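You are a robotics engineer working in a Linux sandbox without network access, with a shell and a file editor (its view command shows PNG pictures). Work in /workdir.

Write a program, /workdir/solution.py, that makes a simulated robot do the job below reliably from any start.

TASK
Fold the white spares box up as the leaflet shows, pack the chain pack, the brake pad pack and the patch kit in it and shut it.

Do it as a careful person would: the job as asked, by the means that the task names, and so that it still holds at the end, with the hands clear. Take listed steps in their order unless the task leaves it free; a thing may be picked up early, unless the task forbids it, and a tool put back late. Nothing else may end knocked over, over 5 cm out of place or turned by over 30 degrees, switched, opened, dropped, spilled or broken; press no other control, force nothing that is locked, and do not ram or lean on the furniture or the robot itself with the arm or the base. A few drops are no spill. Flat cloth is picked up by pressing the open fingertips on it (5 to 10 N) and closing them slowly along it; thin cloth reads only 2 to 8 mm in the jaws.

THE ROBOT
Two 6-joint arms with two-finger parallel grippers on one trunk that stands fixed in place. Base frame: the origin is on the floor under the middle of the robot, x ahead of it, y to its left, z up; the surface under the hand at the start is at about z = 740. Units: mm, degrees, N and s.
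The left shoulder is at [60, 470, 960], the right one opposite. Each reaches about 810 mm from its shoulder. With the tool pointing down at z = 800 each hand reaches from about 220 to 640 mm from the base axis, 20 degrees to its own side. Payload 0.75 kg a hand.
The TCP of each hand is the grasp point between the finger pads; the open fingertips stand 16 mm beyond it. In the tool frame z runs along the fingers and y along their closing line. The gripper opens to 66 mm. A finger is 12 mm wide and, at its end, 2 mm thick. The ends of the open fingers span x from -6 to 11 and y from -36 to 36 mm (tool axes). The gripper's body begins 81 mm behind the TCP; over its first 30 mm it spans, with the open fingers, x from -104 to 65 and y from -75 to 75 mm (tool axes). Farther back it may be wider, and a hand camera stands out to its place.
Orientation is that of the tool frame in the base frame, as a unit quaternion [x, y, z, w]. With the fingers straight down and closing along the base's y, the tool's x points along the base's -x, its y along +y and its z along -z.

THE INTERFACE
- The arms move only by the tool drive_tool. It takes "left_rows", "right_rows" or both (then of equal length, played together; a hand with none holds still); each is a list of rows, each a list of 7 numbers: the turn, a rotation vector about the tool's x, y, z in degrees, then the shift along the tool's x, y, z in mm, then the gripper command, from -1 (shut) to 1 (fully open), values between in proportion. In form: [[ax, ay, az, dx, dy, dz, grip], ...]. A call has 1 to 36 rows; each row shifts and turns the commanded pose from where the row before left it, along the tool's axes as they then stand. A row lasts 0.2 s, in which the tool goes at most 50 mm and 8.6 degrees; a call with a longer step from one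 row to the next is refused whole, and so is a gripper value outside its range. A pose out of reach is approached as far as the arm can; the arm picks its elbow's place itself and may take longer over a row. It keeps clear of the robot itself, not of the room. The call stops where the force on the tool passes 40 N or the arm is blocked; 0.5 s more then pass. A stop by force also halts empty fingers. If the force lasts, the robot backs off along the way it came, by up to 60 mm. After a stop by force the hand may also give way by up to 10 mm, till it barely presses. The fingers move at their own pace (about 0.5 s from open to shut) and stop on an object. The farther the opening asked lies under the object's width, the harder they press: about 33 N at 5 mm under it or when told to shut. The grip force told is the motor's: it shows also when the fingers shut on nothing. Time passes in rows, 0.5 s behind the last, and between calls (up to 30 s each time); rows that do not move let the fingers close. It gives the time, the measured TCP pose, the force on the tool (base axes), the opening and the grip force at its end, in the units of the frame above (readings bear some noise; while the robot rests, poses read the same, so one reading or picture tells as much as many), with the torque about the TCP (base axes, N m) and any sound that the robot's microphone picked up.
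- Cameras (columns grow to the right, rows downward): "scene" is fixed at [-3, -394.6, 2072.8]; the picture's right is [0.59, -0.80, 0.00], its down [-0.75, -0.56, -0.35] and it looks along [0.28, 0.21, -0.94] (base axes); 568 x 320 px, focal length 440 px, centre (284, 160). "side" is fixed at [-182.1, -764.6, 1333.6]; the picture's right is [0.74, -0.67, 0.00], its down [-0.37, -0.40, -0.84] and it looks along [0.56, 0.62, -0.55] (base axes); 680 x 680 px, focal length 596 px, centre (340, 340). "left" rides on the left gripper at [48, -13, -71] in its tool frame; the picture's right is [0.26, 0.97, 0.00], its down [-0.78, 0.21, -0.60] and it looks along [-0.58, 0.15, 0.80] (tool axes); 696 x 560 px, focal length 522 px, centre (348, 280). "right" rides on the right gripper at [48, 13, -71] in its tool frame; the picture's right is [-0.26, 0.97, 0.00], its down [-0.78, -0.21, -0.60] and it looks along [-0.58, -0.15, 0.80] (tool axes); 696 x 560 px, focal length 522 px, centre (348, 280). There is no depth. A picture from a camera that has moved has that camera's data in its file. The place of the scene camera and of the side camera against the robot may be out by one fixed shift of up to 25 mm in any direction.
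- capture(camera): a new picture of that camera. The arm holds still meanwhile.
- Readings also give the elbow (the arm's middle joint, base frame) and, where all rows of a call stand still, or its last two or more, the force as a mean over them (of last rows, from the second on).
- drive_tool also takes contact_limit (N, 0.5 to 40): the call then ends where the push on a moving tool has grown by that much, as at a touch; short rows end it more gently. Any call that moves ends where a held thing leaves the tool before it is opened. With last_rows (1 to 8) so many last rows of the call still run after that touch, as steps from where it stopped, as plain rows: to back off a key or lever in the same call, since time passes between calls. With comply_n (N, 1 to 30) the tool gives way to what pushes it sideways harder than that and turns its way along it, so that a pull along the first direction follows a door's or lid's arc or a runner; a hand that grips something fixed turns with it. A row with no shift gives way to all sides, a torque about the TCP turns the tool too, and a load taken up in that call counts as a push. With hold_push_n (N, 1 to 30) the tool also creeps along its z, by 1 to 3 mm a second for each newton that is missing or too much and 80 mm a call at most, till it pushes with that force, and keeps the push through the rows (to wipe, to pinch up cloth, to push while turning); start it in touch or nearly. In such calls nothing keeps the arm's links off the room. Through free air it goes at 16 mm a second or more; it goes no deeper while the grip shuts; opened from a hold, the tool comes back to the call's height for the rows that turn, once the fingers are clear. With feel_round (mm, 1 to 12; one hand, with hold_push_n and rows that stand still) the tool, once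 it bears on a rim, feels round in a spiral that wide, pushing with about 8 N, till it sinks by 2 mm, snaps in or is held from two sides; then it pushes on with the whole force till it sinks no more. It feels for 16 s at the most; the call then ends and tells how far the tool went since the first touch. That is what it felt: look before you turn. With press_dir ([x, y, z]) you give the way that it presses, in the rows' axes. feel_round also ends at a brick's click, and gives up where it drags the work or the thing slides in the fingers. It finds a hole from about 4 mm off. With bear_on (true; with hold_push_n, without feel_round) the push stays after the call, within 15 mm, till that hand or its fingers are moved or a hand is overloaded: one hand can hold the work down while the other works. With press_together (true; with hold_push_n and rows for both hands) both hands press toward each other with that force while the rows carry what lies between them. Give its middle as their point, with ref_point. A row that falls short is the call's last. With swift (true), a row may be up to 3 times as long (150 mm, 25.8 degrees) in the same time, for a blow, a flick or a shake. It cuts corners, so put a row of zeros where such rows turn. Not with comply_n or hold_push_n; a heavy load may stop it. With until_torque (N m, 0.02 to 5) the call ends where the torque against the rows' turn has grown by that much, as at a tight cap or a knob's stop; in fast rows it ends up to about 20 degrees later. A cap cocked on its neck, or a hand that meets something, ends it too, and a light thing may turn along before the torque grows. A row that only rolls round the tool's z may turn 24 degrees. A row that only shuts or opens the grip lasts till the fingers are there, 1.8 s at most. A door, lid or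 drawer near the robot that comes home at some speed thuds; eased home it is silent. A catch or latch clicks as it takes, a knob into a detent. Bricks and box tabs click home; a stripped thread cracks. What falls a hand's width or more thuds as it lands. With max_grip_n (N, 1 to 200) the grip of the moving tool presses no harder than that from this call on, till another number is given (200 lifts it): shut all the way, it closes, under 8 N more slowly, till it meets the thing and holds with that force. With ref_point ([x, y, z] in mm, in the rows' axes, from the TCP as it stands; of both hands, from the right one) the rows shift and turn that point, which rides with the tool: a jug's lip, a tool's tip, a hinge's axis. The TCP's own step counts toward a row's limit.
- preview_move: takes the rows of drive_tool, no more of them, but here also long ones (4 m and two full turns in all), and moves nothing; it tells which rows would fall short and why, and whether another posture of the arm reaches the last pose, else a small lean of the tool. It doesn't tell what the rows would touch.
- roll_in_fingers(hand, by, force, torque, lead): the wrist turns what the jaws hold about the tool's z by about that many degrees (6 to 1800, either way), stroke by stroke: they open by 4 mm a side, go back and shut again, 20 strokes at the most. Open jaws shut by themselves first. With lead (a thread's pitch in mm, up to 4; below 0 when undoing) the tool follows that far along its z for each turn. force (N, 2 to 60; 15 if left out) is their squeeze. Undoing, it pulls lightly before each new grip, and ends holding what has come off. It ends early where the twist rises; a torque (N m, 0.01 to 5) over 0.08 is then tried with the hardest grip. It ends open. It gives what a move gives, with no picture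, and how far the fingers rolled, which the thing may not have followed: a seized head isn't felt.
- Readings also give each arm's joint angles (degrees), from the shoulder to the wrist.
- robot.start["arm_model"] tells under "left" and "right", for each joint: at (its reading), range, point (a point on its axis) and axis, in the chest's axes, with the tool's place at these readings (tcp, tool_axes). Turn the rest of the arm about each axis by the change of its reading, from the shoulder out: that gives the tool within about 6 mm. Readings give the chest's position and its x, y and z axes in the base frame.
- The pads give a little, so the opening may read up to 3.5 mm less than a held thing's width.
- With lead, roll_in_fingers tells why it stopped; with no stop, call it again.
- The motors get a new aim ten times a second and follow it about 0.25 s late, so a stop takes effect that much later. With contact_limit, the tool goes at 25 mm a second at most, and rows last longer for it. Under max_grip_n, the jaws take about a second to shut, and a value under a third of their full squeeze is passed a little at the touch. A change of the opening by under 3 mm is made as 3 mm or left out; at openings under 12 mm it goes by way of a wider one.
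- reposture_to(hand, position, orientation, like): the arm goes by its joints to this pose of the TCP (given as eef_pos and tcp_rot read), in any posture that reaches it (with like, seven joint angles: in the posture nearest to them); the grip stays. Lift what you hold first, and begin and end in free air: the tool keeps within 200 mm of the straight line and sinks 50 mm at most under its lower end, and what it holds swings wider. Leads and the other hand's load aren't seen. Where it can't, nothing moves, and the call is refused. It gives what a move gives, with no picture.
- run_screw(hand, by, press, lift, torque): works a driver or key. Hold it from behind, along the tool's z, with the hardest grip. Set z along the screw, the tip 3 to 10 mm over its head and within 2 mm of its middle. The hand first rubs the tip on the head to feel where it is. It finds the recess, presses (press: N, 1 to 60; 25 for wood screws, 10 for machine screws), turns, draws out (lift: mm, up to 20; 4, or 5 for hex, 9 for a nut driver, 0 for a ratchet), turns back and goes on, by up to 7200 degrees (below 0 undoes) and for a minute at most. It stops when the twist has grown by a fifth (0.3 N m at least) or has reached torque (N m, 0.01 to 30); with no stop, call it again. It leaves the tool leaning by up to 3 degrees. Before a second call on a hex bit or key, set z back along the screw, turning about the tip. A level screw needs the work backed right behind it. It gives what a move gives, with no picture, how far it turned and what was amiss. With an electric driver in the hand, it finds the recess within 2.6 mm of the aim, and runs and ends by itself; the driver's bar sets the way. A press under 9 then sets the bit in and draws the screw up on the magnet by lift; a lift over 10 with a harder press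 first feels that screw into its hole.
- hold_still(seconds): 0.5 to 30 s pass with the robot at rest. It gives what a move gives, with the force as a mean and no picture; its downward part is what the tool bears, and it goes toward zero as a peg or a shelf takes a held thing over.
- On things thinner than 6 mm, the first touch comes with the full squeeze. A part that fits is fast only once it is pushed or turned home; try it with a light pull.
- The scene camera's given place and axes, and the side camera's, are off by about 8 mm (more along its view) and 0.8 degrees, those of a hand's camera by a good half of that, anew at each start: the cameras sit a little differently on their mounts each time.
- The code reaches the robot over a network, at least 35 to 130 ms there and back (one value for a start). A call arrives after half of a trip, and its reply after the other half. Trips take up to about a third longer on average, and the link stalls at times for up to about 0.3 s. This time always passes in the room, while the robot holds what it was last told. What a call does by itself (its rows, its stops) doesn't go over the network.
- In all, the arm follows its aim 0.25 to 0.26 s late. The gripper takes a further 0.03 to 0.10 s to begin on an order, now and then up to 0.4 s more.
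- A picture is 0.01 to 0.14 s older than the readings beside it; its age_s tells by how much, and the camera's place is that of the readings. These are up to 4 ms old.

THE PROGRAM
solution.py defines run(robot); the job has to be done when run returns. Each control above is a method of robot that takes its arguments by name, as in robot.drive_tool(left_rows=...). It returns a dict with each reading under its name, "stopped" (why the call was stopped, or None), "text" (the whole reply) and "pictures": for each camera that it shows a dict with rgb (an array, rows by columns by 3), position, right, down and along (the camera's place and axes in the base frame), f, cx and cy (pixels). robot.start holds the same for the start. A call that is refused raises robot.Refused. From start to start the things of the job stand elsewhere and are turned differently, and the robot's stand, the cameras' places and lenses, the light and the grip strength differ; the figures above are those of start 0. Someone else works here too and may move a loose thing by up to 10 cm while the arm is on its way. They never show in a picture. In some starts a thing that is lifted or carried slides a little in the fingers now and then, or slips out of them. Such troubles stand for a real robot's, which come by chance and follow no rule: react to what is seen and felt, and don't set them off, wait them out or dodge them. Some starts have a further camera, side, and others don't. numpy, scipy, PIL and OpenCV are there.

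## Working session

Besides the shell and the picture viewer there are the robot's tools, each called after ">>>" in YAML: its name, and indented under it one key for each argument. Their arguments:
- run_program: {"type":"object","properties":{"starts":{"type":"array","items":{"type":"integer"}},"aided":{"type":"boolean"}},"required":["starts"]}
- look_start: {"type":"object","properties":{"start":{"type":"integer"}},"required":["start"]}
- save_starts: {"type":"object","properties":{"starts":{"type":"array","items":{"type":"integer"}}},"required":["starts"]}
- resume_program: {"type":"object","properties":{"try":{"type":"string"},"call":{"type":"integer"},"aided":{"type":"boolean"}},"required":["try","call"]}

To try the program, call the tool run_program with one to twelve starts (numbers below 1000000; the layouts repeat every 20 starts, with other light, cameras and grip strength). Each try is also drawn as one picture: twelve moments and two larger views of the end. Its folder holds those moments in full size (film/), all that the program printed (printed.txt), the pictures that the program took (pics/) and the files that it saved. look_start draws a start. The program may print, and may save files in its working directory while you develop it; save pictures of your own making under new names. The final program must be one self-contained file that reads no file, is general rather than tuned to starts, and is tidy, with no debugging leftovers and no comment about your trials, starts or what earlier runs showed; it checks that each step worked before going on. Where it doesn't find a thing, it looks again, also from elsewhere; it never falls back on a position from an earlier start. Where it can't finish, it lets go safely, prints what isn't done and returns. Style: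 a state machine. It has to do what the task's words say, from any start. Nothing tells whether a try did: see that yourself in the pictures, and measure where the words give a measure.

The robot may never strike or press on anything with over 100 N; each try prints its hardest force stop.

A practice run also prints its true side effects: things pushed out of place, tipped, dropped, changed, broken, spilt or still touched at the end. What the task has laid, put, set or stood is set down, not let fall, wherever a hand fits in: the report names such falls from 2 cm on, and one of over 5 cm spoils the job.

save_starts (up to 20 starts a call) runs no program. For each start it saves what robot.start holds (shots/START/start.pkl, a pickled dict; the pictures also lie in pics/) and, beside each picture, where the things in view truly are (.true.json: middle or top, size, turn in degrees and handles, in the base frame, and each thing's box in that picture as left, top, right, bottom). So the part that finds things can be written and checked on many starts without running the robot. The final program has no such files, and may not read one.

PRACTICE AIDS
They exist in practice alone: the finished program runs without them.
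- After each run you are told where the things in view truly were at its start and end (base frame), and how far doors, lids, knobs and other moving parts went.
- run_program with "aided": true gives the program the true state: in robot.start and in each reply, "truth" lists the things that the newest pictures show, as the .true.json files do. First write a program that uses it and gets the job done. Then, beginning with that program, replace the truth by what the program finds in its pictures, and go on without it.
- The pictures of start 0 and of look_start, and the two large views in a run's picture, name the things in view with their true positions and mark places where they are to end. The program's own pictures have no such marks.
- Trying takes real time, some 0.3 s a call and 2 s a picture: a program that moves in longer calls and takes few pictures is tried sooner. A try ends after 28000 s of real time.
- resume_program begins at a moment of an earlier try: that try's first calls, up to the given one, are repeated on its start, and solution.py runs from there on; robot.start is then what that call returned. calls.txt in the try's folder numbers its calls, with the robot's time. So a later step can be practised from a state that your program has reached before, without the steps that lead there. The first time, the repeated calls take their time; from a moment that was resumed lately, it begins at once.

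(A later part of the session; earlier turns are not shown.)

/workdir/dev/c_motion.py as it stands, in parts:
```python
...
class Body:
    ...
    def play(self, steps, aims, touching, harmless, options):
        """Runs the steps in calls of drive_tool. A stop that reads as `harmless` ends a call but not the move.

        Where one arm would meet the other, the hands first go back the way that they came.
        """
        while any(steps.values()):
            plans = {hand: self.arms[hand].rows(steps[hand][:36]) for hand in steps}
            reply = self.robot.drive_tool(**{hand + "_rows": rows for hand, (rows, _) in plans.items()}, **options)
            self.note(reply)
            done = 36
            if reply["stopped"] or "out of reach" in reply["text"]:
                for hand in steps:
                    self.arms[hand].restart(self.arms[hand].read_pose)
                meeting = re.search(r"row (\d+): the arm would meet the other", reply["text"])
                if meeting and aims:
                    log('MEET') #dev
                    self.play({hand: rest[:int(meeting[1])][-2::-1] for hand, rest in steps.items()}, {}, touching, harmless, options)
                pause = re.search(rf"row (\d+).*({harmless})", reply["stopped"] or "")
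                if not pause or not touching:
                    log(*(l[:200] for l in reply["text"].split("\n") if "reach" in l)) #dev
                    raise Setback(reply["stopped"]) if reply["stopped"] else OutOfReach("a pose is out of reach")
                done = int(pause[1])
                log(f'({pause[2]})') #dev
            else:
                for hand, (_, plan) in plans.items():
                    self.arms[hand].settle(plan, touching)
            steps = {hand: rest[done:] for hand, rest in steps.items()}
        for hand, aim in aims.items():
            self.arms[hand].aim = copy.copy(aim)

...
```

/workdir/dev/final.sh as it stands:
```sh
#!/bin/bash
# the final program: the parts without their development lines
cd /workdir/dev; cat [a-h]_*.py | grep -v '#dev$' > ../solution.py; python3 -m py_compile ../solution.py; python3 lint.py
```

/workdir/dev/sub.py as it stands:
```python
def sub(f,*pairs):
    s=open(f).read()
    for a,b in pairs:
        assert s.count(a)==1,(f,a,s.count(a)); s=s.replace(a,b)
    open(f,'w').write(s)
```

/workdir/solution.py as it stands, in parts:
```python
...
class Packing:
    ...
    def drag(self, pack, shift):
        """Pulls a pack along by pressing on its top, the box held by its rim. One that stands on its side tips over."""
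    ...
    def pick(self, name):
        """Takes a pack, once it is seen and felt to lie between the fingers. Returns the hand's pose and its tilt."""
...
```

>>> run_program:
  starts: [225,239,236]
  aided: true

```text
start 225: the program ran to its end; ended at 151 s after 105 calls; force stops 0; side effects: none; picture: runs/129_start225/film.png
truly, at the start (base frame, mm): white spares box middle [453.0, -96.0, 741.0], turned -169.0 degrees; chain pack middle [480.0, 256.0, 759.0], turned -94.0 degrees; white spares box inside top [453.0, -98.0, 743.0], turned -169.0 degrees; brake pad pack middle [393.0, 264.0, 758.0], turned -97.0 degrees; patch kit middle [308.0, 272.0, 758.0], turned -101.0 degrees; white spares box right side middle [332.0, -119.0, 741.0], turned to 0.0 degrees (shut 90.0, open 0.0); white spares box right front ear middle [312.0, -14.0, 741.0], turned to -0.0 degrees (shut 90.0, open 0.0); spares board middle [393.0, 264.0, 744.0], turned -95.0 degrees; white spares box front wall middle [432.0, 10.0, 741.0], turned to -0.0 degrees (shut 90.0, open 0.0); white spares box right back ear middle [352.0, -225.0, 741.0], turned to 0.0 degrees (shut 90.0, open 0.0); white spares box wall top middle [427.0, 39.0, 741.0], turned to -0.0 degrees (shut 90.0, open 0.0); white spares box inner wall middle [421.0, 68.0, 741.0], turned to -0.0 degrees (shut 90.0, open 0.0); white spares box back wall middle [473.0, -203.0, 741.0], turned to -0.0 degrees (shut 90.0, open 0.0); white spares box left side middle [574.0, -73.0, 741.0], turned to 0.0 degrees (shut 90.0, open 0.0); white spares box left front ear middle [553.0, 32.0, 741.0], turned to -0.0 degrees (shut 90.0, open 0.0); white spares box right lid wing middle [382.0, -328.0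, 741.0], turned to 0.0 degrees (shut 90.0, open 0.0)
truly, at the end (base frame, mm): white spares box middle [453.0, -96.0, 741.0], turned -169.0 degrees; chain pack middle [480.0, 256.0, 759.0], turned -94.0 degrees; white spares box inside top [453.0, -98.0, 743.0], turned -169.0 degrees; brake pad pack middle [341.0, 250.0, 758.0], turned -78.0 degrees; patch kit middle [275.0, 256.0, 758.0], turned -63.0 degrees; spares board middle [392.0, 264.0, 744.0], turned -95.0 degrees; white spares box inner wall middle [421.0, 68.0, 741.0], turned to -0.0 degrees (shut 90.0, open 0.0); white spares box wall top middle [427.0, 39.0, 741.0], turned to -0.0 degrees (shut 90.0, open 0.0); white spares box right lid wing middle [382.0, -328.0, 741.0], turned to 0.0 degrees (shut 90.0, open 0.0); white spares box front wall middle [432.0, 10.0, 741.0], turned to -0.0 degrees (shut 90.0, open 0.0); white spares box right back ear middle [352.0, -225.0, 741.0], turned to 0.0 degrees (shut 90.0, open 0.0); white spares box lid middle [492.0, -304.0, 741.0], turned to 0.0 degrees (shut 90.0, open 0.0); white spares box right front ear middle [312.0, -14.0, 741.0], turned to -0.0 degrees (shut 90.0, open 0.0); white spares box back wall middle [473.0, -203.0, 741.0], turned to -0.0 degrees (shut 90.0, open 0.0); white spares box lid flap middle [510.0, -401.0, 741.0], turned to 0.0 degrees (shut 90.0, open 0.0); white spares box left front ear middle [553.0, 32.0, 741.0], turned to -0.0 degrees (shut 90.0, open 0.0)
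truly, parts that move: white spares box right side turns from 90 (shut) to 0 (open) degrees: 0 at the start, 0 to 0 on the way, 0 at the end; white spares box right front ear turns from 90 (shut) to 0 (open) degrees: -0 at the start, -0 to -0 on the way, -0 at the end; white spares box front wall turns from 90 (shut) to 0 (open) degrees: -0 at the start, -0 to -0 on the way, -0 at the end; white spares box right back ear turns from 90 (shut) to 0 (open) degrees: 0 at the start, 0 to 0 on the way, 0 at the end; white spares box wall top turns from 90 (shut) to 0 (open) degrees: -0 at the start, -0 to -0 on the way, -0 at the end; white spares box inner wall turns from 90 (shut) to 0 (open) degrees: -0 at the start, -0 to -0 on the way, -0 at the end; white spares box back wall turns from 90 (shut) to 0 (open) degrees: -0 at the start, -0 to -0 on the way, -0 at the end; white spares box left side turns from 90 (shut) to 0 (open) degrees: 0 at the start, 0 to 0 on the way, 0 at the end

start 239: the program ran to its end; ended at 164 s after 123 calls; force stops 0; side effects: none; picture: runs/129_start239/film.png
truly, at the start (base frame, mm): white spares box middle [366.0, -224.0, 741.0], turned -180.0 degrees; chain pack middle [461.0, 97.0, 759.0], turned -106.0 degrees; white spares box inside top [366.0, -225.0, 743.0], turned -180.0 degrees; brake pad pack middle [377.0, 123.0, 758.0], turned -110.0 degrees; patch kit middle [296.0, 149.0, 758.0], turned -113.0 degrees; white spares box front wall middle [366.0, -115.0, 741.0], turned to -0.0 degrees (shut 90.0, open 0.0); white spares box wall top middle [366.0, -85.0, 741.0], turned to -0.0 degrees (shut 90.0, open 0.0); white spares box inner wall middle [365.0, -56.0, 741.0], turned to -0.0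 degrees (shut 90.0, open 0.0); white spares box left front ear middle [489.0, -116.0, 741.0], turned to -0.0 degrees (shut 90.0, open 0.0); white spares box left side middle [489.0, -223.0, 741.0], turned to 0.0 degrees (shut 90.0, open 0.0); white spares box right front ear middle [243.0, -116.0, 741.0], turned to -0.0 degrees (shut 90.0, open 0.0); white spares box right side middle [243.0, -224.0, 741.0], turned to 0.0 degrees (shut 90.0, open 0.0); white spares box back wall middle [366.0, -332.0, 741.0], turned to -0.0 degrees (shut 90.0, open 0.0); spares board middle [377.0, 123.0, 744.0], turned -108.0 degrees; white spares box left back ear middle [489.0, -331.0, 741.0], turned to 0.0 degrees (shut 90.0, open 0.0); white spares box right back ear middle [243.0, -331.0, 741.0], turned to 0.0 degrees (shut 90.0, open 0.0)
truly, at the end (base frame, mm): white spares box middle [366.0, -224.0, 741.0], turned -180.0 degrees; chain pack middle [461.0, 97.0, 759.0], turned -106.0 degrees; white spares box inside top [366.0, -225.0, 743.0], turned -180.0 degrees; brake pad pack middle [335.0, 123.0, 758.0], turned -108.0 degrees; patch kit middle [281.0, 159.0, 758.0], turned -113.0 degrees; spares board middle [377.0, 123.0, 744.0], turned -108.0 degrees; white spares box inner wall middle [365.0, -56.0, 741.0], turned to -0.0 degrees (shut 90.0, open 0.0); white spares box wall top middle [366.0, -85.0, 741.0], turned to -0.0 degrees (shut 90.0, open 0.0); white spares box front wall middle [366.0, -115.0, 741.0], turned to -0.0 degrees (shut 90.0, open 0.0); white spares box lid middle [366.0, -435.0, 741.0], turned to 0.0 degrees (shut 90.0, open 0.0); white spares box right front ear middle [243.0, -116.0, 741.0], turned to -0.0 degrees (shut 90.0, open 0.0);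 white spares box right lid wing middle [254.0, -438.0, 741.0], turned to 0.0 degrees (shut 90.0, open 0.0); white spares box back wall middle [366.0, -332.0, 741.0], turned to -0.0 degrees (shut 90.0, open 0.0); white spares box lid flap middle [367.0, -533.0, 741.0], turned to 0.0 degrees (shut 90.0, open 0.0); white spares box left front ear middle [489.0, -116.0, 741.0], turned to -0.0 degrees (shut 90.0, open 0.0); white spares box right back ear middle [243.0, -331.0, 741.0], turned to 0.0 degrees (shut 90.0, open 0.0)
truly, parts that move: white spares box front wall turns from 90 (shut) to 0 (open) degrees: -0 at the start, -0 to -0 on the way, -0 at the end; white spares box wall top turns from 90 (shut) to 0 (open) degrees: -0 at the start, -0 to -0 on the way, -0 at the end; white spares box inner wall turns from 90 (shut) to 0 (open) degrees: -0 at the start, -0 to -0 on the way, -0 at the end; white spares box left front ear turns from 90 (shut) to 0 (open) degrees: -0 at the start, -0 to -0 on the way, -0 at the end; white spares box left side turns from 90 (shut) to 0 (open) degrees: 0 at the start, 0 to 0 on the way, 0 at the end; white spares box right front ear turns from 90 (shut) to 0 (open) degrees: -0 at the start, -0 to -0 on the way, -0 at the end; white spares box right side turns from 90 (shut) to 0 (open) degrees: 0 at the start, 0 to 0 on the way, 0 at the end; white spares box back wall turns from 90 (shut) to 0 (open) degrees: -0 at the start, -0 to -0 on the way, -0 at the end

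start 236: the program ran to its end; ended at 171 s after 134 calls; force stops 0; side effects: none; picture: runs/129_start236/film.png
truly, at the start (base frame, mm): white spares box middle [375.0, -236.0, 741.0], turned -178.0 degrees; chain pack middle [466.0, 63.0, 759.0], turned -94.0 degrees; white spares box inside top [375.0, -237.0, 743.0], turned -178.0 degrees; brake pad pack middle [379.0, 71.0, 758.0], turned -97.0 degrees; patch kit middle [294.0, 79.0, 758.0], turned -101.0 degrees; spares board middle [379.0, 71.0, 744.0], turned -95.0 degrees; white spares box front wall middle [371.0, -127.0, 741.0], turned to -0.0 degrees (shut 90.0, open 0.0); white spares box right side middle [252.0, -240.0, 741.0], turned to 0.0 degrees (shut 90.0, open 0.0); white spares box wall top middle [370.0, -98.0, 741.0], turned to -0.0 degrees (shut 90.0, open 0.0); white spares box inner wall middle [368.0, -68.0, 741.0], turned to -0.0 degrees (shut 90.0, open 0.0); white spares box right front ear middle [248.0, -133.0, 741.0], turned to -0.0 degrees (shut 90.0, open 0.0); white spares box back wall middle [379.0, -344.0, 741.0], turned to -0.0 degrees (shut 90.0, open 0.0); white spares box left side middle [498.0, -231.0, 741.0], turned to 0.0 degrees (shut 90.0, open 0.0); white spares box left front ear middle [494.0, -123.0, 741.0], turned to -0.0 degrees (shut 90.0, open 0.0); white spares box right back ear middle [256.0, -348.0, 741.0], turned to 0.0 degrees (shut 90.0, open 0.0); white spares box left back ear middle [502.0, -338.0, 741.0], turned to 0.0 degrees (shut 90.0, open 0.0)
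truly, at the end (base frame, mm): white spares box middle [375.0, -236.0, 741.0], turned -178.0 degrees; chain pack middle [466.0, 63.0, 759.0], turned -94.0 degrees; white spares box inside top [375.0, -237.0, 743.0], turned -178.0 degrees; brake pad pack middle [345.0, 62.0, 758.0], turned -94.0 degrees; patch kit middle [291.0, 80.0, 758.0], turned -99.0 degrees; spares board middle [379.0, 71.0, 744.0], turned -95.0 degrees; white spares box inner wall middle [368.0, -68.0, 741.0], turned to -0.0 degrees (shut 90.0, open 0.0); white spares box wall top middle [370.0, -98.0, 741.0], turned to -0.0 degrees (shut 90.0, open 0.0); white spares box front wall middle [371.0, -127.0, 741.0], turned to -0.0 degrees (shut 90.0, open 0.0); white spares box right front ear middle [248.0, -133.0, 741.0], turned to -0.0 degrees (shut 90.0, open 0.0); white spares box left front ear middle [494.0, -123.0, 741.0], turned to -0.0 degrees (shut 90.0, open 0.0); white spares box lid middle [383.0, -447.0, 741.0], turned to 0.0 degrees (shut 90.0, open 0.0); white spares box right lid wing middle [271.0, -454.0, 741.0], turned to 0.0 degrees (shut 90.0, open 0.0); white spares box back wall middle [379.0, -344.0, 741.0], turned to -0.0 degrees (shut 90.0, open 0.0); white spares box lid flap middle [387.0, -545.0, 741.0], turned to 0.0 degrees (shut 90.0, open 0.0); white spares box right back ear middle [256.0, -348.0, 741.0], turned to 0.0 degrees (shut 90.0, open 0.0)
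truly, parts that move: white spares box front wall turns from 90 (shut) to 0 (open) degrees: -0 at the start, -0 to -0 on the way, -0 at the end; white spares box right side turns from 90 (shut) to 0 (open) degrees: 0 at the start, 0 to 0 on the way, 0 at the end; white spares box wall top turns from 90 (shut) to 0 (open) degrees: -0 at the start, -0 to -0 on the way, -0 at the end; white spares box inner wall turns from 90 (shut) to 0 (open) degrees: -0 at the start, -0 to -0 on the way, -0 at the end; white spares box right front ear turns from 90 (shut) to 0 (open) degrees: -0 at the start, -0 to -0 on the way, -0 at the end; white spares box back wall turns from 90 (shut) to 0 (open) degrees: -0 at the start, -0 to -0 on the way, -0 at the end; white spares box left side turns from 90 (shut) to 0 (open) degrees: 0 at the start, 0 to 0 on the way, 0 at the end; white spares box left front ear turns from 90 (shut) to 0 (open) degrees: -0 at the start, -0 to -0 on the way, -0 at the end
```

```bash
cd /workdir && for s in 225 239 236; do echo == $s; grep -E '^(took|!!|gap)' runs/129_start$s/log.txt | sed -E 's/(br|ch|pa)[lr]([0-9.]+) \[[^]]*\] -?[0-9]+//g; s/\.0\b//g; s/ +/ /g' | cut -c1-220; done
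```

```text
== 225
gap 13 ch[480, 256]t0 br[362, 262]t0 pa[308, 272]t0
took brake pad pack ch[480, 256]t0 br[362, 262]t0 pa[293, 271]t0 dz0.9 err [ 1.5 -0.1 -0.5] g46.8
gap 5 ch[480, 256]t0 br[342, 255]t0 pa[292, 271]t0
took brake pad pack ch[480, 256]t0 br[341, 250]t0 pa[275, 256]t0 dz2.2 err [-0.4 0.6 -0.8] g46.8
== 239
gap 12 ch[461, 97]t0 br[345, 126]t0 pa[296, 149]t0
!! there was no room for a finger beside the brake pad pack ch[461, 97]t0 br[345, 126]t0 pa[294, 150]t0 dz8.5
took brake pad pack ch[461, 97]t0 br[343, 128]t0 pa[292, 151]t0 dz3.4 err [-0.9 -0.9 0.6] g46.9
gap 3 ch[461, 97]t0 br[331, 127]t0 pa[288, 152]t0
took brake pad pack ch[461, 97]t0 br[335, 123]t0 pa[281, 159]t0 MOVED dz-0.7 err [-1.2 0.5 -1.5] g46.9
== 236
gap 13 ch[466, 63]t0 br[348, 70]t0 pa[294, 79]t0
took brake pad pack ch[466, 63]t0 br[348, 65]t0 pa[292, 80]t0 dz5.5 err [ 0.2 -3.2 1.3] g46.6
gap 3 ch[466, 63]t0 br[338, 63]t0 pa[292, 80]t0
!! there was no room for a finger beside the brake pad pack ch[466, 63]t0 br[345, 61]t0 pa[291, 80]t0 dz13.1
!! the brake pad pack is not squarely between the fingers ch[466, 63]t0 br[346, 62]t0 pa[291, 80]t0 dz0.5 (left the tool) g30.7N0
took brake pad pack ch[466, 63]t0 br[345, 62]t0 pa[291, 80]t0 dz-0.3 err [-1.1 0.6 -1.8] g46.6
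```

```bash
cd /workdir && dev/final.sh && grep -c '#dev' solution.py; grep -n -E 'truth|open\(|pickle|np\.load|imread|imwrite|log\(' solution.py | grep -v 'np.log'; awk 'length>130 {print FILENAME": "FNR": "length}' solution.py; grep -n 'def just_above' -A52 solution.py | tail -36
```

```text
2111 lines; 1 over 130; longest 134
0
solution.py: 829: 134
1781-        self.body.move("left", pose.shifted((GRIP_DEPTH + 9) * EZ))
1782-        return pack, pose, tilt
1783-
1784-    def has_moved(self, name, pack):
1785-        seen = self.seen_in(self.sight.view("left"), name)
1786-        return seen is None or (abs((seen.foot - pack.foot) @ pack.R)[:2] > (15, 6)).any()
1787-
1788-    def make_room(self, name, pack):
1789-        """Pulls a pack away from the one that lies next to it."""
1790-        view = self.sight.view("left")
1791-        spots = [spot for spot in (spot_pack(view, other) for other in BERTHS if other != name) if spot is not None]
1792-        if spots:
1793-            away = min((pack.foot - spot for spot in spots), key=np.linalg.norm)
1794-            self.drag(pack, 22 * pack.R[:, 1] * np.sign(pack.R[:, 1] @ away))
1795-
1796-    def pick(self, name):
1797-        """Takes a pack, once it is seen and felt to lie between the fingers. Returns the hand's pose and its tilt."""
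1798-        pack, pose, tilt = self.just_above(name, self.find(name))
1799-        if self.has_moved(name, pack):
1800-            pack, pose, tilt = self.just_above(name, pack)
1801-        self.body.work("left", pose)
1802-        if self.has_moved(name, pack):
1803-            pack, pose, tilt = self.just_above(name, pack)
1804-            self.body.work("left", pose)
1805-        if self.arm.pose().tip()[2] > pose.tip()[2] + 0.6 * GRIP_DEPTH:
1806-            self.body.move("left", pose.shifted(80 * EZ))
1807-            if name in self.cramped:
1808-                self.make_room(name, pack)
1809-            self.cramped.add(name)
1810-            raise Setback(f"there was no room for a finger beside the {name}")
1811-        self.body.grip("left", Pose(pose.tip(), pose.R, pose.gap, grip=0), force=GENTLE)
1812-        self.check_grip(name)
1813-        return Pose(pose.tip(), pose.R, pack.size[1], grip=0), tilt
1814-
1815-    def holds(self, name):
1816-        return -5 < self.arm.gap - PACKS[name][1] < 3 and self.arm.squeeze > 3
```

```bash
cd /workdir/dev && python3 - <<'EOF'
from sub import sub
sub('c_motion.py',
('''                    self.play({hand: rest[:int(meeting[1])][-2::-1] for hand, rest in steps.items()}, {}, touching, harmless, options)
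''', '''                    back = {hand: rest[:int(meeting[1])][-2::-1] for hand, rest in steps.items()}
                    self.play(back, {}, touching, harmless, options)
'''))
EOF
cd .. && dev/final.sh && cp solution.py dev/final_v3.py.txt && md5sum solution.py
```

```text
2112 lines; 0 over 130; longest 130
8bce0bbe0adb3360e9c5031459c56aef  solution.py
```

>>> run_program:
  starts: [241,242,243,244,245,246,247,248,249,250]
  aided: false

```text
start 241: the program ran to its end; ended at 1513 s after 642 calls; force stops 0; side effects: none; picture: runs/130_start241/film.png
truly, at the start (base frame, mm): white spares box middle [431.0, -94.0, 741.0], turned 152.0 degrees; chain pack middle [488.0, 261.0, 759.0], turned -96.0 degrees; white spares box inside top [430.0, -96.0, 743.0], turned 152.0 degrees; brake pad pack middle [400.0, 273.0, 758.0], turned -99.0 degrees; patch kit middle [316.0, 284.0, 758.0], turned -103.0 degrees; spares board middle [400.0, 273.0, 744.0], turned -97.0 degrees; white spares box right side middle [322.0, -37.0, 741.0], turned to 0.0 degrees (shut 90.0, open 0.0); white spares box right back ear middle [272.0, -132.0, 741.0], turned to 0.0 degrees (shut 90.0, open 0.0); white spares box back wall middle [380.0, -190.0, 741.0], turned to -0.0 degrees (shut 90.0, open 0.0); white spares box right front ear middle [372.0, 58.0, 741.0], turned to -0.0 degrees (shut 90.0, open 0.0); white spares box front wall middle [481.0, 2.0, 741.0], turned to -0.0 degrees (shut 90.0, open 0.0); white spares box right lid wing middle [231.0, -231.0, 741.0], turned to 0.0 degrees (shut 90.0, open 0.0); white spares box lid middle [332.0, -281.0, 741.0], turned to -0.0 degrees (shut 90.0, open 0.0); white spares box wall top middle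 [495.0, 28.0, 741.0], turned to -0.0 degrees (shut 90.0, open 0.0); white spares box left side middle [540.0, -152.0, 741.0], turned to 0.0 degrees (shut 90.0, open 0.0); white spares box left back ear middle [489.0, -247.0, 741.0], turned to 0.0 degrees (shut 90.0, open 0.0)
truly, at the end (base frame, mm): white spares box middle [350.0, -104.0, 741.0], turned 177.0 degrees; chain pack middle [404.0, -109.0, 753.0], turned -94.0 degrees; white spares box inside top [350.0, -106.0, 743.0], turned 177.0 degrees; brake pad pack middle [292.0, -93.0, 752.0], turned -91.0 degrees; patch kit middle [348.0, -97.0, 752.0], turned -93.0 degrees; white spares box back wall middle [345.0, -187.0, 768.0], turned to 87.7 degrees (shut 90.0, open 0.0); white spares box right back ear middle [278.0, -178.0, 768.0], turned to 89.6 degrees (shut 90.0, open 0.0); white spares box left back ear middle [412.0, -186.0, 768.0], turned to 89.5 degrees (shut 90.0, open 0.0); spares board middle [400.0, 273.0, 744.0], turned -97.0 degrees; white spares box lid middle [349.0, -111.0, 794.0], turned to 92.7 degrees (shut 90.0, open 0.0); white spares box wall top middle [354.0, -26.0, 795.0], turned to 88.2 degrees (shut 90.0, open 0.0); white spares box right lid wing middle [259.0, -103.0, 774.0], turned to 94.1 degrees (shut 90.0, open 0.0); white spares box right side middle [253.0, -99.0, 768.0], turned to 89.9 degrees (shut 90.0, open 0.0); white spares box left lid wing middle [440.0, -113.0, 773.0], turned to 92.8 degrees (shut 90.0, open 0.0); white spares box right front ear middle [287.0, -22.0, 768.0], turned to 89.6 degrees (shut 90.0, open 0.0); white spares box front wall middle [354.0, -22.0, 768.0], turned to 89.5 degrees (shut 90.0, open 0.0)
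truly, parts that move: white spares box right side turns from 90 (shut) to 0 (open) degrees: 0 at the start, 0 to 147.6 on the way, 89.9 at the end; white spares box right back ear turns from 90 (shut) to 0 (open) degrees: 0 at the start, -27.7 to 158 on the way, 89.6 at the end; white spares box back wall turns from 90 (shut) to 0 (open) degrees: -0 at the start, -0.3 to 90.5 on the way, 87.7 at the end; white spares box right front ear turns from 90 (shut) to 0 (open) degrees: -0 at the start, -27.3 to 151.5 on the way, 89.6 at the end; white spares box front wall turns from 90 (shut) to 0 (open) degrees: -0 at the start, -3.1 to 90.5 on the way, 89.5 at the end; white spares box right lid wing turns from 90 (shut) to 0 (open) degrees: 0 at the start, 0 to 158.1 on the way, 94.1 at the end; white spares box lid turns from 90 (shut) to 0 (open) degrees: -0 at the start, -0.4 to 92.9 on the way, 92.7 at the end; white spares box wall top turns from 90 (shut) to 0 (open) degrees: -0 at the start, -0.1 to 134.8 on the way, 88.2 at the end
The box is folded, packed and shut.

start 242: the program ran to its end; ended at 1421 s after 626 calls; force stops 1, the hardest at 40 N; side effects: none; picture: runs/130_start242/film.png
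truly, at the start (base frame, mm): white spares box middle [361.0, -222.0, 741.0], turned -175.0 degrees; chain pack middle [466.0, 124.0, 759.0], turned -79.0 degrees; white spares box inside top [361.0, -224.0, 743.0], turned -175.0 degrees; brake pad pack middle [380.0, 109.0, 758.0], turned -82.0 degrees; patch kit middle [296.0, 95.0, 758.0], turned -86.0 degrees; spares board middle [380.0, 109.0, 744.0], turned -80.0 degrees; white spares box inner wall middle [348.0, -55.0, 741.0], turned to -0.0 degrees (shut 90.0, open 0.0); white spares box right side middle [238.0, -232.0, 741.0], turned to 0.0 degrees (shut 90.0, open 0.0); white spares box back wall middle [370.0, -330.0, 741.0], turned to -0.0 degrees (shut 90.0, open 0.0); white spares box wall top middle [350.0, -85.0, 741.0], turned to -0.0 degrees (shut 90.0, open 0.0); white spares box front wall middle [353.0, -114.0, 741.0], turned to -0.0 degrees (shut 90.0, open 0.0); white spares box right back ear middle [247.0, -339.0, 741.0], turned to 0.0 degrees (shut 90.0, open 0.0); white spares box left side middle [484.0, -212.0, 741.0], turned to 0.0 degrees (shut 90.0, open 0.0); white spares box right front ear middle [230.0, -125.0, 741.0], turned to -0.0 degrees (shut 90.0, open 0.0); white spares box left back ear middle [492.0, -320.0, 741.0], turned to 0.0 degrees (shut 90.0, open 0.0); white spares box left front ear middle [475.0, -105.0, 741.0], turned to -0.0 degrees (shut 90.0, open 0.0)
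truly, at the end (base frame, mm): white spares box middle [333.0, -130.0, 741.0], turned 177.0 degrees; chain pack middle [383.0, -135.0, 753.0], turned -93.0 degrees; white spares box inside top [333.0, -132.0, 743.0], turned 177.0 degrees; brake pad pack middle [277.0, -119.0, 752.0], turned -93.0 degrees; patch kit middle [329.0, -124.0, 752.0], turned -93.0 degrees; white spares box back wall middle [329.0, -213.0, 768.0], turned to 87.7 degrees (shut 90.0, open 0.0); white spares box right back ear middle [262.0, -205.0, 768.0], turned to 89.5 degrees (shut 90.0, open 0.0); white spares box left back ear middle [397.0, -212.0, 768.0], turned to 89.5 degrees (shut 90.0, open 0.0); spares board middle [380.0, 109.0, 744.0], turned -80.0 degrees; white spares box lid middle [333.0, -137.0, 793.0], turned to 93.6 degrees (shut 90.0, open 0.0); white spares box right lid wing middle [242.0, -130.0, 772.0], turned to 92.3 degrees (shut 90.0, open 0.0); white spares box right side middle [237.0, -125.0, 768.0], turned to 89.5 degrees (shut 90.0, open 0.0); white spares box wall top middle [338.0, -52.0, 795.0], turned to 82.2 degrees (shut 90.0, open 0.0); white spares box left lid wing middle [424.0, -139.0, 772.0], turned to 92.9 degrees (shut 90.0, open 0.0); white spares box left side middle [430.0, -135.0, 768.0], turned to 89.8 degrees (shut 90.0, open 0.0); white spares box right front ear middle [270.0, -49.0, 768.0], turned to 89.6 degrees (shut 90.0, open 0.0)
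truly, parts that move: white spares box inner wall turns from 90 (shut) to 0 (open) degrees: -0 at the start, -0 to 106.7 on the way, 96.9 at the end; white spares box right side turns from 90 (shut) to 0 (open) degrees: 0 at the start, 0 to 145.7 on the way, 89.5 at the end; white spares box back wall turns from 90 (shut) to 0 (open) degrees: -0 at the start, -5.8 to 90.5 on the way, 87.7 at the end; white spares box wall top turns from 90 (shut) to 0 (open) degrees: -0 at the start, -0 to 123.1 on the way, 82.2 at the end; white spares box front wall turns from 90 (shut) to 0 (open) degrees: -0 at the start, -2.8 to 90.5 on the way, 89.5 at the end; white spares box right back ear turns from 90 (shut) to 0 (open) degrees: 0 at the start, -22.1 to 158 on the way, 89.5 at the end; white spares box left side turns from 90 (shut) to 0 (open) degrees: 0 at the start, 0 to 148.6 on the way, 89.8 at the end; white spares box right front ear turns from 90 (shut) to 0 (open) degrees: -0 at the start, -21.8 to 149.4 on the way, 89.6 at the end
Trying again to fold the side walls up: stopped in row 11 (right hand): the force on the tool passed its limit at 40 N (the readings are from after the stop); the commanded pose is now the measured one
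The box is folded, packed and shut.

start 243: the program ran to its end; ended at 1312 s after 555 calls; force stops 1, the hardest at 40 N; side effects: none; picture: runs/130_start243/film.png
truly, at the start (base frame, mm): white spares box middle [411.0, -222.0, 741.0], turned 174.0 degrees; chain pack middle [454.0, 134.0, 759.0], turned -82.0 degrees; white spares box inside top [411.0, -224.0, 743.0], turned 174.0 degrees; brake pad pack middle [366.0, 124.0, 758.0], turned -86.0 degrees; patch kit middle [282.0, 115.0, 758.0], turned -89.0 degrees; white spares box right side middle [289.0, -209.0, 741.0], turned to 0.0 degrees (shut 90.0, open 0.0); white spares box right front ear middle [301.0, -102.0, 741.0], turned to -0.0 degrees (shut 90.0, open 0.0); spares board middle [366.0, 124.0, 744.0], turned -84.0 degrees; white spares box front wall middle [423.0, -114.0, 741.0], turned to -0.0 degrees (shut 90.0, open 0.0); white spares box wall top middle [426.0, -85.0, 741.0], turned to -0.0 degrees (shut 90.0, open 0.0); white spares box inner wall middle [430.0, -55.0, 741.0], turned to -0.0 degrees (shut 90.0, open 0.0); white spares box right back ear middle [278.0, -316.0, 741.0], turned to 0.0 degrees (shut 90.0, open 0.0); white spares box back wall middle [400.0, -330.0, 741.0], turned to -0.0 degrees (shut 90.0, open 0.0); white spares box left side middle [534.0, -235.0, 741.0], turned to 0.0 degrees (shut 90.0, open 0.0); white spares box left front ear middle [545.0, -128.0, 741.0], turned to -0.0 degrees (shut 90.0, open 0.0); white spares box right lid wing middle [276.0, -423.0, 741.0], turned to 0.0 degrees (shut 90.0, open 0.0)
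truly, at the end (base frame, mm): white spares box middle [351.0, -108.0, 741.0], turned 176.0 degrees; chain pack middle [399.0, -108.0, 753.0], turned -94.0 degrees; white spares box inside top [351.0, -110.0, 743.0], turned 176.0 degrees; brake pad pack middle [290.0, -97.0, 752.0], turned -91.0 degrees; patch kit middle [343.0, -100.0, 752.0], turned -93.0 degrees; white spares box back wall middle [346.0, -190.0, 768.0], turned to 87.8 degrees (shut 90.0, open 0.0); white spares box right back ear middle [279.0, -182.0, 768.0], turned to 89.7 degrees (shut 90.0, open 0.0); spares board middle [366.0, 124.0, 744.0], turned -84.0 degrees; white spares box left back ear middle [413.0, -191.0, 768.0], turned to 89.6 degrees (shut 90.0, open 0.0); white spares box lid middle [350.0, -115.0, 791.0], turned to 94.7 degrees (shut 90.0, open 0.0); white spares box right lid wing middle [259.0, -107.0, 771.0], turned to 89.8 degrees (shut 90.0, open 0.0); white spares box wall top middle [356.0, -30.0, 795.0], turned to 87.6 degrees (shut 90.0, open 0.0); white spares box right side middle [255.0, -102.0, 768.0], turned to 89.7 degrees (shut 90.0, open 0.0); white spares box left lid wing middle [442.0, -119.0, 771.0], turned to 92.4 degrees (shut 90.0, open 0.0); white spares box right front ear middle [289.0, -25.0, 768.0], turned to 89.6 degrees (shut 90.0, open 0.0); white spares box front wall middle [356.0, -26.0, 768.0], turned to 89.5 degrees (shut 90.0, open 0.0)
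truly, parts that move: white spares box right side turns from 90 (shut) to 0 (open) degrees: 0 at the start, 0 to 147.1 on the way, 89.7 at the end; white spares box right front ear turns from 90 (shut) to 0 (open) degrees: -0 at the start, -25.7 to 150.6 on the way, 89.6 at the end; white spares box front wall turns from 90 (shut) to 0 (open) degrees: -0 at the start, -1.1 to 90.6 on the way, 89.5 at the end; white spares box wall top turns from 90 (shut) to 0 (open) degrees: -0 at the start, -0.1 to 135.6 on the way, 87.6 at the end; white spares box inner wall turns from 90 (shut) to 0 (open) degrees: -0 at the start, -0 to 122.6 on the way, 91.6 at the end; white spares box right back ear turns from 90 (shut) to 0 (open) degrees: 0 at the start, -26 to 157.7 on the way, 89.7 at the end; white spares box back wall turns from 90 (shut) to 0 (open) degrees: -0 at the start, -0.8 to 90.5 on the way, 87.8 at the end; white spares box left side turns from 90 (shut) to 0 (open) degrees: 0 at the start, 0 to 148.7 on the way, 89.7 at the end
The box is folded, packed and shut.

start 244: the program ran to its end; ended at 1422 s after 622 calls; force stops 0; side effects: none; picture: runs/130_start244/film.png
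truly, at the start (base frame, mm): white spares box middle [393.0, -241.0, 741.0], turned -169.0 degrees; chain pack middle [471.0, 88.0, 759.0], turned -78.0 degrees; white spares box inside top [394.0, -242.0, 743.0], turned -169.0 degrees; brake pad pack middle [385.0, 72.0, 758.0], turned -82.0 degrees; patch kit middle [301.0, 57.0, 758.0], turned -85.0 degrees; spares board middle [385.0, 72.0, 744.0], turned -80.0 degrees; white spares box inner wall middle [360.0, -76.0, 741.0], turned to -0.0 degrees (shut 90.0, open 0.0); white spares box wall top middle [366.0, -105.0, 741.0], turned to -0.0 degrees (shut 90.0, open 0.0); white spares box back wall middle [415.0, -347.0, 741.0], turned to -0.0 degrees (shut 90.0, open 0.0); white spares box front wall middle [372.0, -134.0, 741.0], turned to -0.0 degrees (shut 90.0, open 0.0); white spares box lid middle [435.0, -448.0, 741.0], turned to 0.0 degrees (shut 90.0, open 0.0); white spares box left back ear middle [535.0, -321.0, 741.0], turned to 0.0 degrees (shut 90.0, open 0.0); box leaflet middle [672.0, -281.0, 873.0], turned -86.0 degrees; white spares box left lid wing middle [546.0, -428.0, 741.0], turned to 0.0 degrees (shut 90.0, open 0.0); white spares box left front ear middle [492.0, -111.0, 741.0], turned to -0.0 degrees (shut 90.0, open 0.0); white spares box right back ear middle [294.0, -370.0, 741.0], turned to 0.0 degrees (shut 90.0, open 0.0)
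truly, at the end (base frame, mm): white spares box middle [352.0, -127.0, 741.0], turned 178.0 degrees; chain pack middle [406.0, -130.0, 753.0], turned -92.0 degrees; white spares box inside top [352.0, -129.0, 743.0], turned 178.0 degrees; brake pad pack middle [300.0, -119.0, 752.0], turned -92.0 degrees; patch kit middle [351.0, -124.0, 752.0], turned -93.0 degrees; white spares box back wall middle [349.0, -210.0, 768.0], turned to 87.8 degrees (shut 90.0, open 0.0); white spares box right back ear middle [282.0, -203.0, 768.0], turned to 89.5 degrees (shut 90.0, open 0.0); white spares box left back ear middle [416.0, -208.0, 768.0], turned to 89.5 degrees (shut 90.0, open 0.0); white spares box lid middle [352.0, -134.0, 791.0], turned to 94.7 degrees (shut 90.0, open 0.0); spares board middle [385.0, 72.0, 744.0], turned -80.0 degrees; white spares box right lid wing middle [262.0, -129.0, 771.0], turned to 94.5 degrees (shut 90.0, open 0.0); white spares box right side middle [256.0, -124.0, 768.0], turned to 89.8 degrees (shut 90.0, open 0.0); white spares box left lid wing middle [444.0, -135.0, 771.0], turned to 91.5 degrees (shut 90.0, open 0.0); white spares box wall top middle [355.0, -49.0, 795.0], turned to 83.8 degrees (shut 90.0, open 0.0); white spares box left side middle [449.0, -131.0, 768.0], turned to 90.1 degrees (shut 90.0, open 0.0); white spares box right front ear middle [288.0, -47.0, 768.0], turned to 89.6 degrees (shut 90.0, open 0.0)
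truly, parts that move: white spares box inner wall turns from 90 (shut) to 0 (open) degrees: -0 at the start, -0 to 106.9 on the way, 95.4 at the end; white spares box wall top turns from 90 (shut) to 0 (open) degrees: -0 at the start, -0.1 to 135.6 on the way, 83.8 at the end; white spares box back wall turns from 90 (shut) to 0 (open) degrees: -0 at the start, -5 to 90.5 on the way, 87.8 at the end; white spares box front wall turns from 90 (shut) to 0 (open) degrees: -0 at the start, -2.8 to 90.5 on the way, 89.5 at the end; white spares box lid turns from 90 (shut) to 0 (open) degrees: 0 at the start, -0.3 to 94.7 on the way, 94.7 at the end; white spares box left back ear turns from 90 (shut) to 0 (open) degrees: 0 at the start, -24.3 to 157.9 on the way, 89.5 at the end; white spares box left lid wing turns from 90 (shut) to 0 (open) degrees: 0 at the start, 0 to 154.3 on the way, 91.5 at the end; white spares box left front ear turns from 90 (shut) to 0 (open) degrees: -0 at the start, -24 to 150.5 on the way, 89.6 at the end
The box is folded, packed and shut.

start 245: the program ran to its end; ended at 1464 s after 608 calls; force stops 0; side effects: none; picture: runs/130_start245/film.png
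truly, at the start (base frame, mm): white spares box middle [453.0, -96.0, 741.0], turned -169.0 degrees; chain pack middle [480.0, 256.0, 759.0], turned -94.0 degrees; white spares box inside top [453.0, -98.0, 743.0], turned -169.0 degrees; brake pad pack middle [393.0, 264.0, 758.0], turned -97.0 degrees; patch kit middle [308.0, 272.0, 758.0], turned -101.0 degrees; white spares box right front ear middle [312.0, -14.0, 741.0], turned to -0.0 degrees (shut 90.0, open 0.0); white spares box right side middle [332.0, -119.0, 741.0], turned to 0.0 degrees (shut 90.0, open 0.0); spares board middle [393.0, 264.0, 744.0], turned -95.0 degrees; white spares box front wall middle [432.0, 10.0, 741.0], turned to -0.0 degrees (shut 90.0, open 0.0); white spares box wall top middle [427.0, 39.0, 741.0], turned to -0.0 degrees (shut 90.0, open 0.0); white spares box inner wall middle [421.0, 68.0, 741.0], turned to -0.0 degrees (shut 90.0, open 0.0); white spares box right back ear middle [352.0, -225.0, 741.0], turned to 0.0 degrees (shut 90.0, open 0.0); white spares box back wall middle [473.0, -203.0, 741.0], turned to -0.0 degrees (shut 90.0, open 0.0); white spares box left front ear middle [553.0, 32.0, 741.0], turned to -0.0 degrees (shut 90.0, open 0.0); white spares box left side middle [574.0, -73.0, 741.0], turned to 0.0 degrees (shut 90.0, open 0.0); white spares box right lid wing middle [382.0, -328.0, 741.0], turned to 0.0 degrees (shut 90.0, open 0.0)
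truly, at the end (base frame, mm): white spares box middle [343.0, -123.0, 741.0], turned 178.0 degrees; brake pad pack middle [287.0, -115.0, 752.0], turned -91.0 degrees; patch kit middle [340.0, -116.0, 752.0], turned -92.0 degrees; white spares box back wall middle [340.0, -206.0, 768.0], turned to 87.8 degrees (shut 90.0, open 0.0); white spares box right back ear middle [273.0, -198.0, 768.0], turned to 89.5 degrees (shut 90.0, open 0.0); spares board middle [393.0, 264.0, 744.0], turned -95.0 degrees; white spares box left back ear middle [407.0, -204.0, 768.0], turned to 90.1 degrees (shut 90.0, open 0.0); white spares box lid middle [343.0, -130.0, 792.0], turned to 93.9 degrees (shut 90.0, open 0.0); white spares box right lid wing middle [253.0, -123.0, 772.0], turned to 93.6 degrees (shut 90.0, open 0.0); white spares box right side middle [247.0, -119.0, 768.0], turned to 89.6 degrees (shut 90.0, open 0.0); white spares box wall top middle [347.0, -45.0, 795.0], turned to 85.9 degrees (shut 90.0, open 0.0); white spares box left lid wing middle [434.0, -131.0, 772.0], turned to 93.0 degrees (shut 90.0, open 0.0); white spares box left side middle [440.0, -127.0, 768.0], turned to 89.7 degrees (shut 90.0, open 0.0); white spares box front wall middle [347.0, -41.0, 768.0], turned to 89.5 degrees (shut 90.0, open 0.0); white spares box inner wall middle [347.0, -48.0, 769.0], turned to 93.3 degrees (shut 90.0, open 0.0); white spares box lid flap middle [346.0, -53.0, 768.0], turned to 85.9 degrees (shut 90.0, open 0.0)
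truly, parts that move: white spares box right front ear turns from 90 (shut) to 0 (open) degrees: -0 at the start, -29.3 to 149.9 on the way, 89.6 at the end; white spares box right side turns from 90 (shut) to 0 (open) degrees: 0 at the start, 0 to 148.6 on the way, 89.6 at the end; white spares box front wall turns from 90 (shut) to 0 (open) degrees: -0 at the start, -1.7 to 90.5 on the way, 89.5 at the end; white spares box wall top turns from 90 (shut) to 0 (open) degrees: -0 at the start, -0.1 to 131.3 on the way, 85.9 at the end; white spares box inner wall turns from 90 (shut) to 0 (open) degrees: -0 at the start, -0 to 105.5 on the way, 93.3 at the end; white spares box right back ear turns from 90 (shut) to 0 (open) degrees: 0 at the start, -29.8 to 157.5 on the way, 89.5 at the end; white spares box back wall turns from 90 (shut) to 0 (open) degrees: -0 at the start, -1 to 90.6 on the way, 87.8 at the end; white spares box left front ear turns from 90 (shut) to 0 (open) degrees: -0 at the start, -27.8 to 150.5 on the way, 89.6 at the end
The box is folded, packed and shut.

start 246: the program ran to its end; ended at 1379 s after 591 calls; force stops 0; side effects: none; picture: runs/130_start246/film.png
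truly, at the start (base frame, mm): white spares box middle [384.0, -226.0, 741.0], turned 176.0 degrees; chain pack middle [500.0, 50.0, 759.0], turned -97.0 degrees; white spares box inside top [384.0, -228.0, 743.0], turned 176.0 degrees; brake pad pack middle [413.0, 63.0, 758.0], turned -100.0 degrees; patch kit middle [329.0, 75.0, 758.0], turned -104.0 degrees; white spares box back wall middle [377.0, -334.0, 741.0], turned to -0.0 degrees (shut 90.0, open 0.0); white spares box left side middle [507.0, -234.0, 741.0], turned to 0.0 degrees (shut 90.0, open 0.0); white spares box left back ear middle [500.0, -342.0, 741.0], turned to 0.0 degrees (shut 90.0, open 0.0); white spares box lid middle [370.0, -437.0, 741.0], turned to 0.0 degrees (shut 90.0, open 0.0); white spares box front wall middle [392.0, -118.0, 741.0], turned to -0.0 degrees (shut 90.0, open 0.0); white spares box right side middle [261.0, -218.0, 741.0], turned to 0.0 degrees (shut 90.0, open 0.0); white spares box right back ear middle [254.0, -325.0, 741.0], turned to 0.0 degrees (shut 90.0, open 0.0); white spares box left lid wing middle [482.0, -448.0, 741.0], turned to 0.0 degrees (shut 90.0, open 0.0); white spares box left front ear middle [514.0, -127.0, 741.0], turned to -0.0 degrees (shut 90.0, open 0.0); white spares box wall top middle [394.0, -88.0, 741.0], turned to -0.0 degrees (shut 90.0, open 0.0); box leaflet middle [693.0, -261.0, 873.0], turned -85.0 degrees
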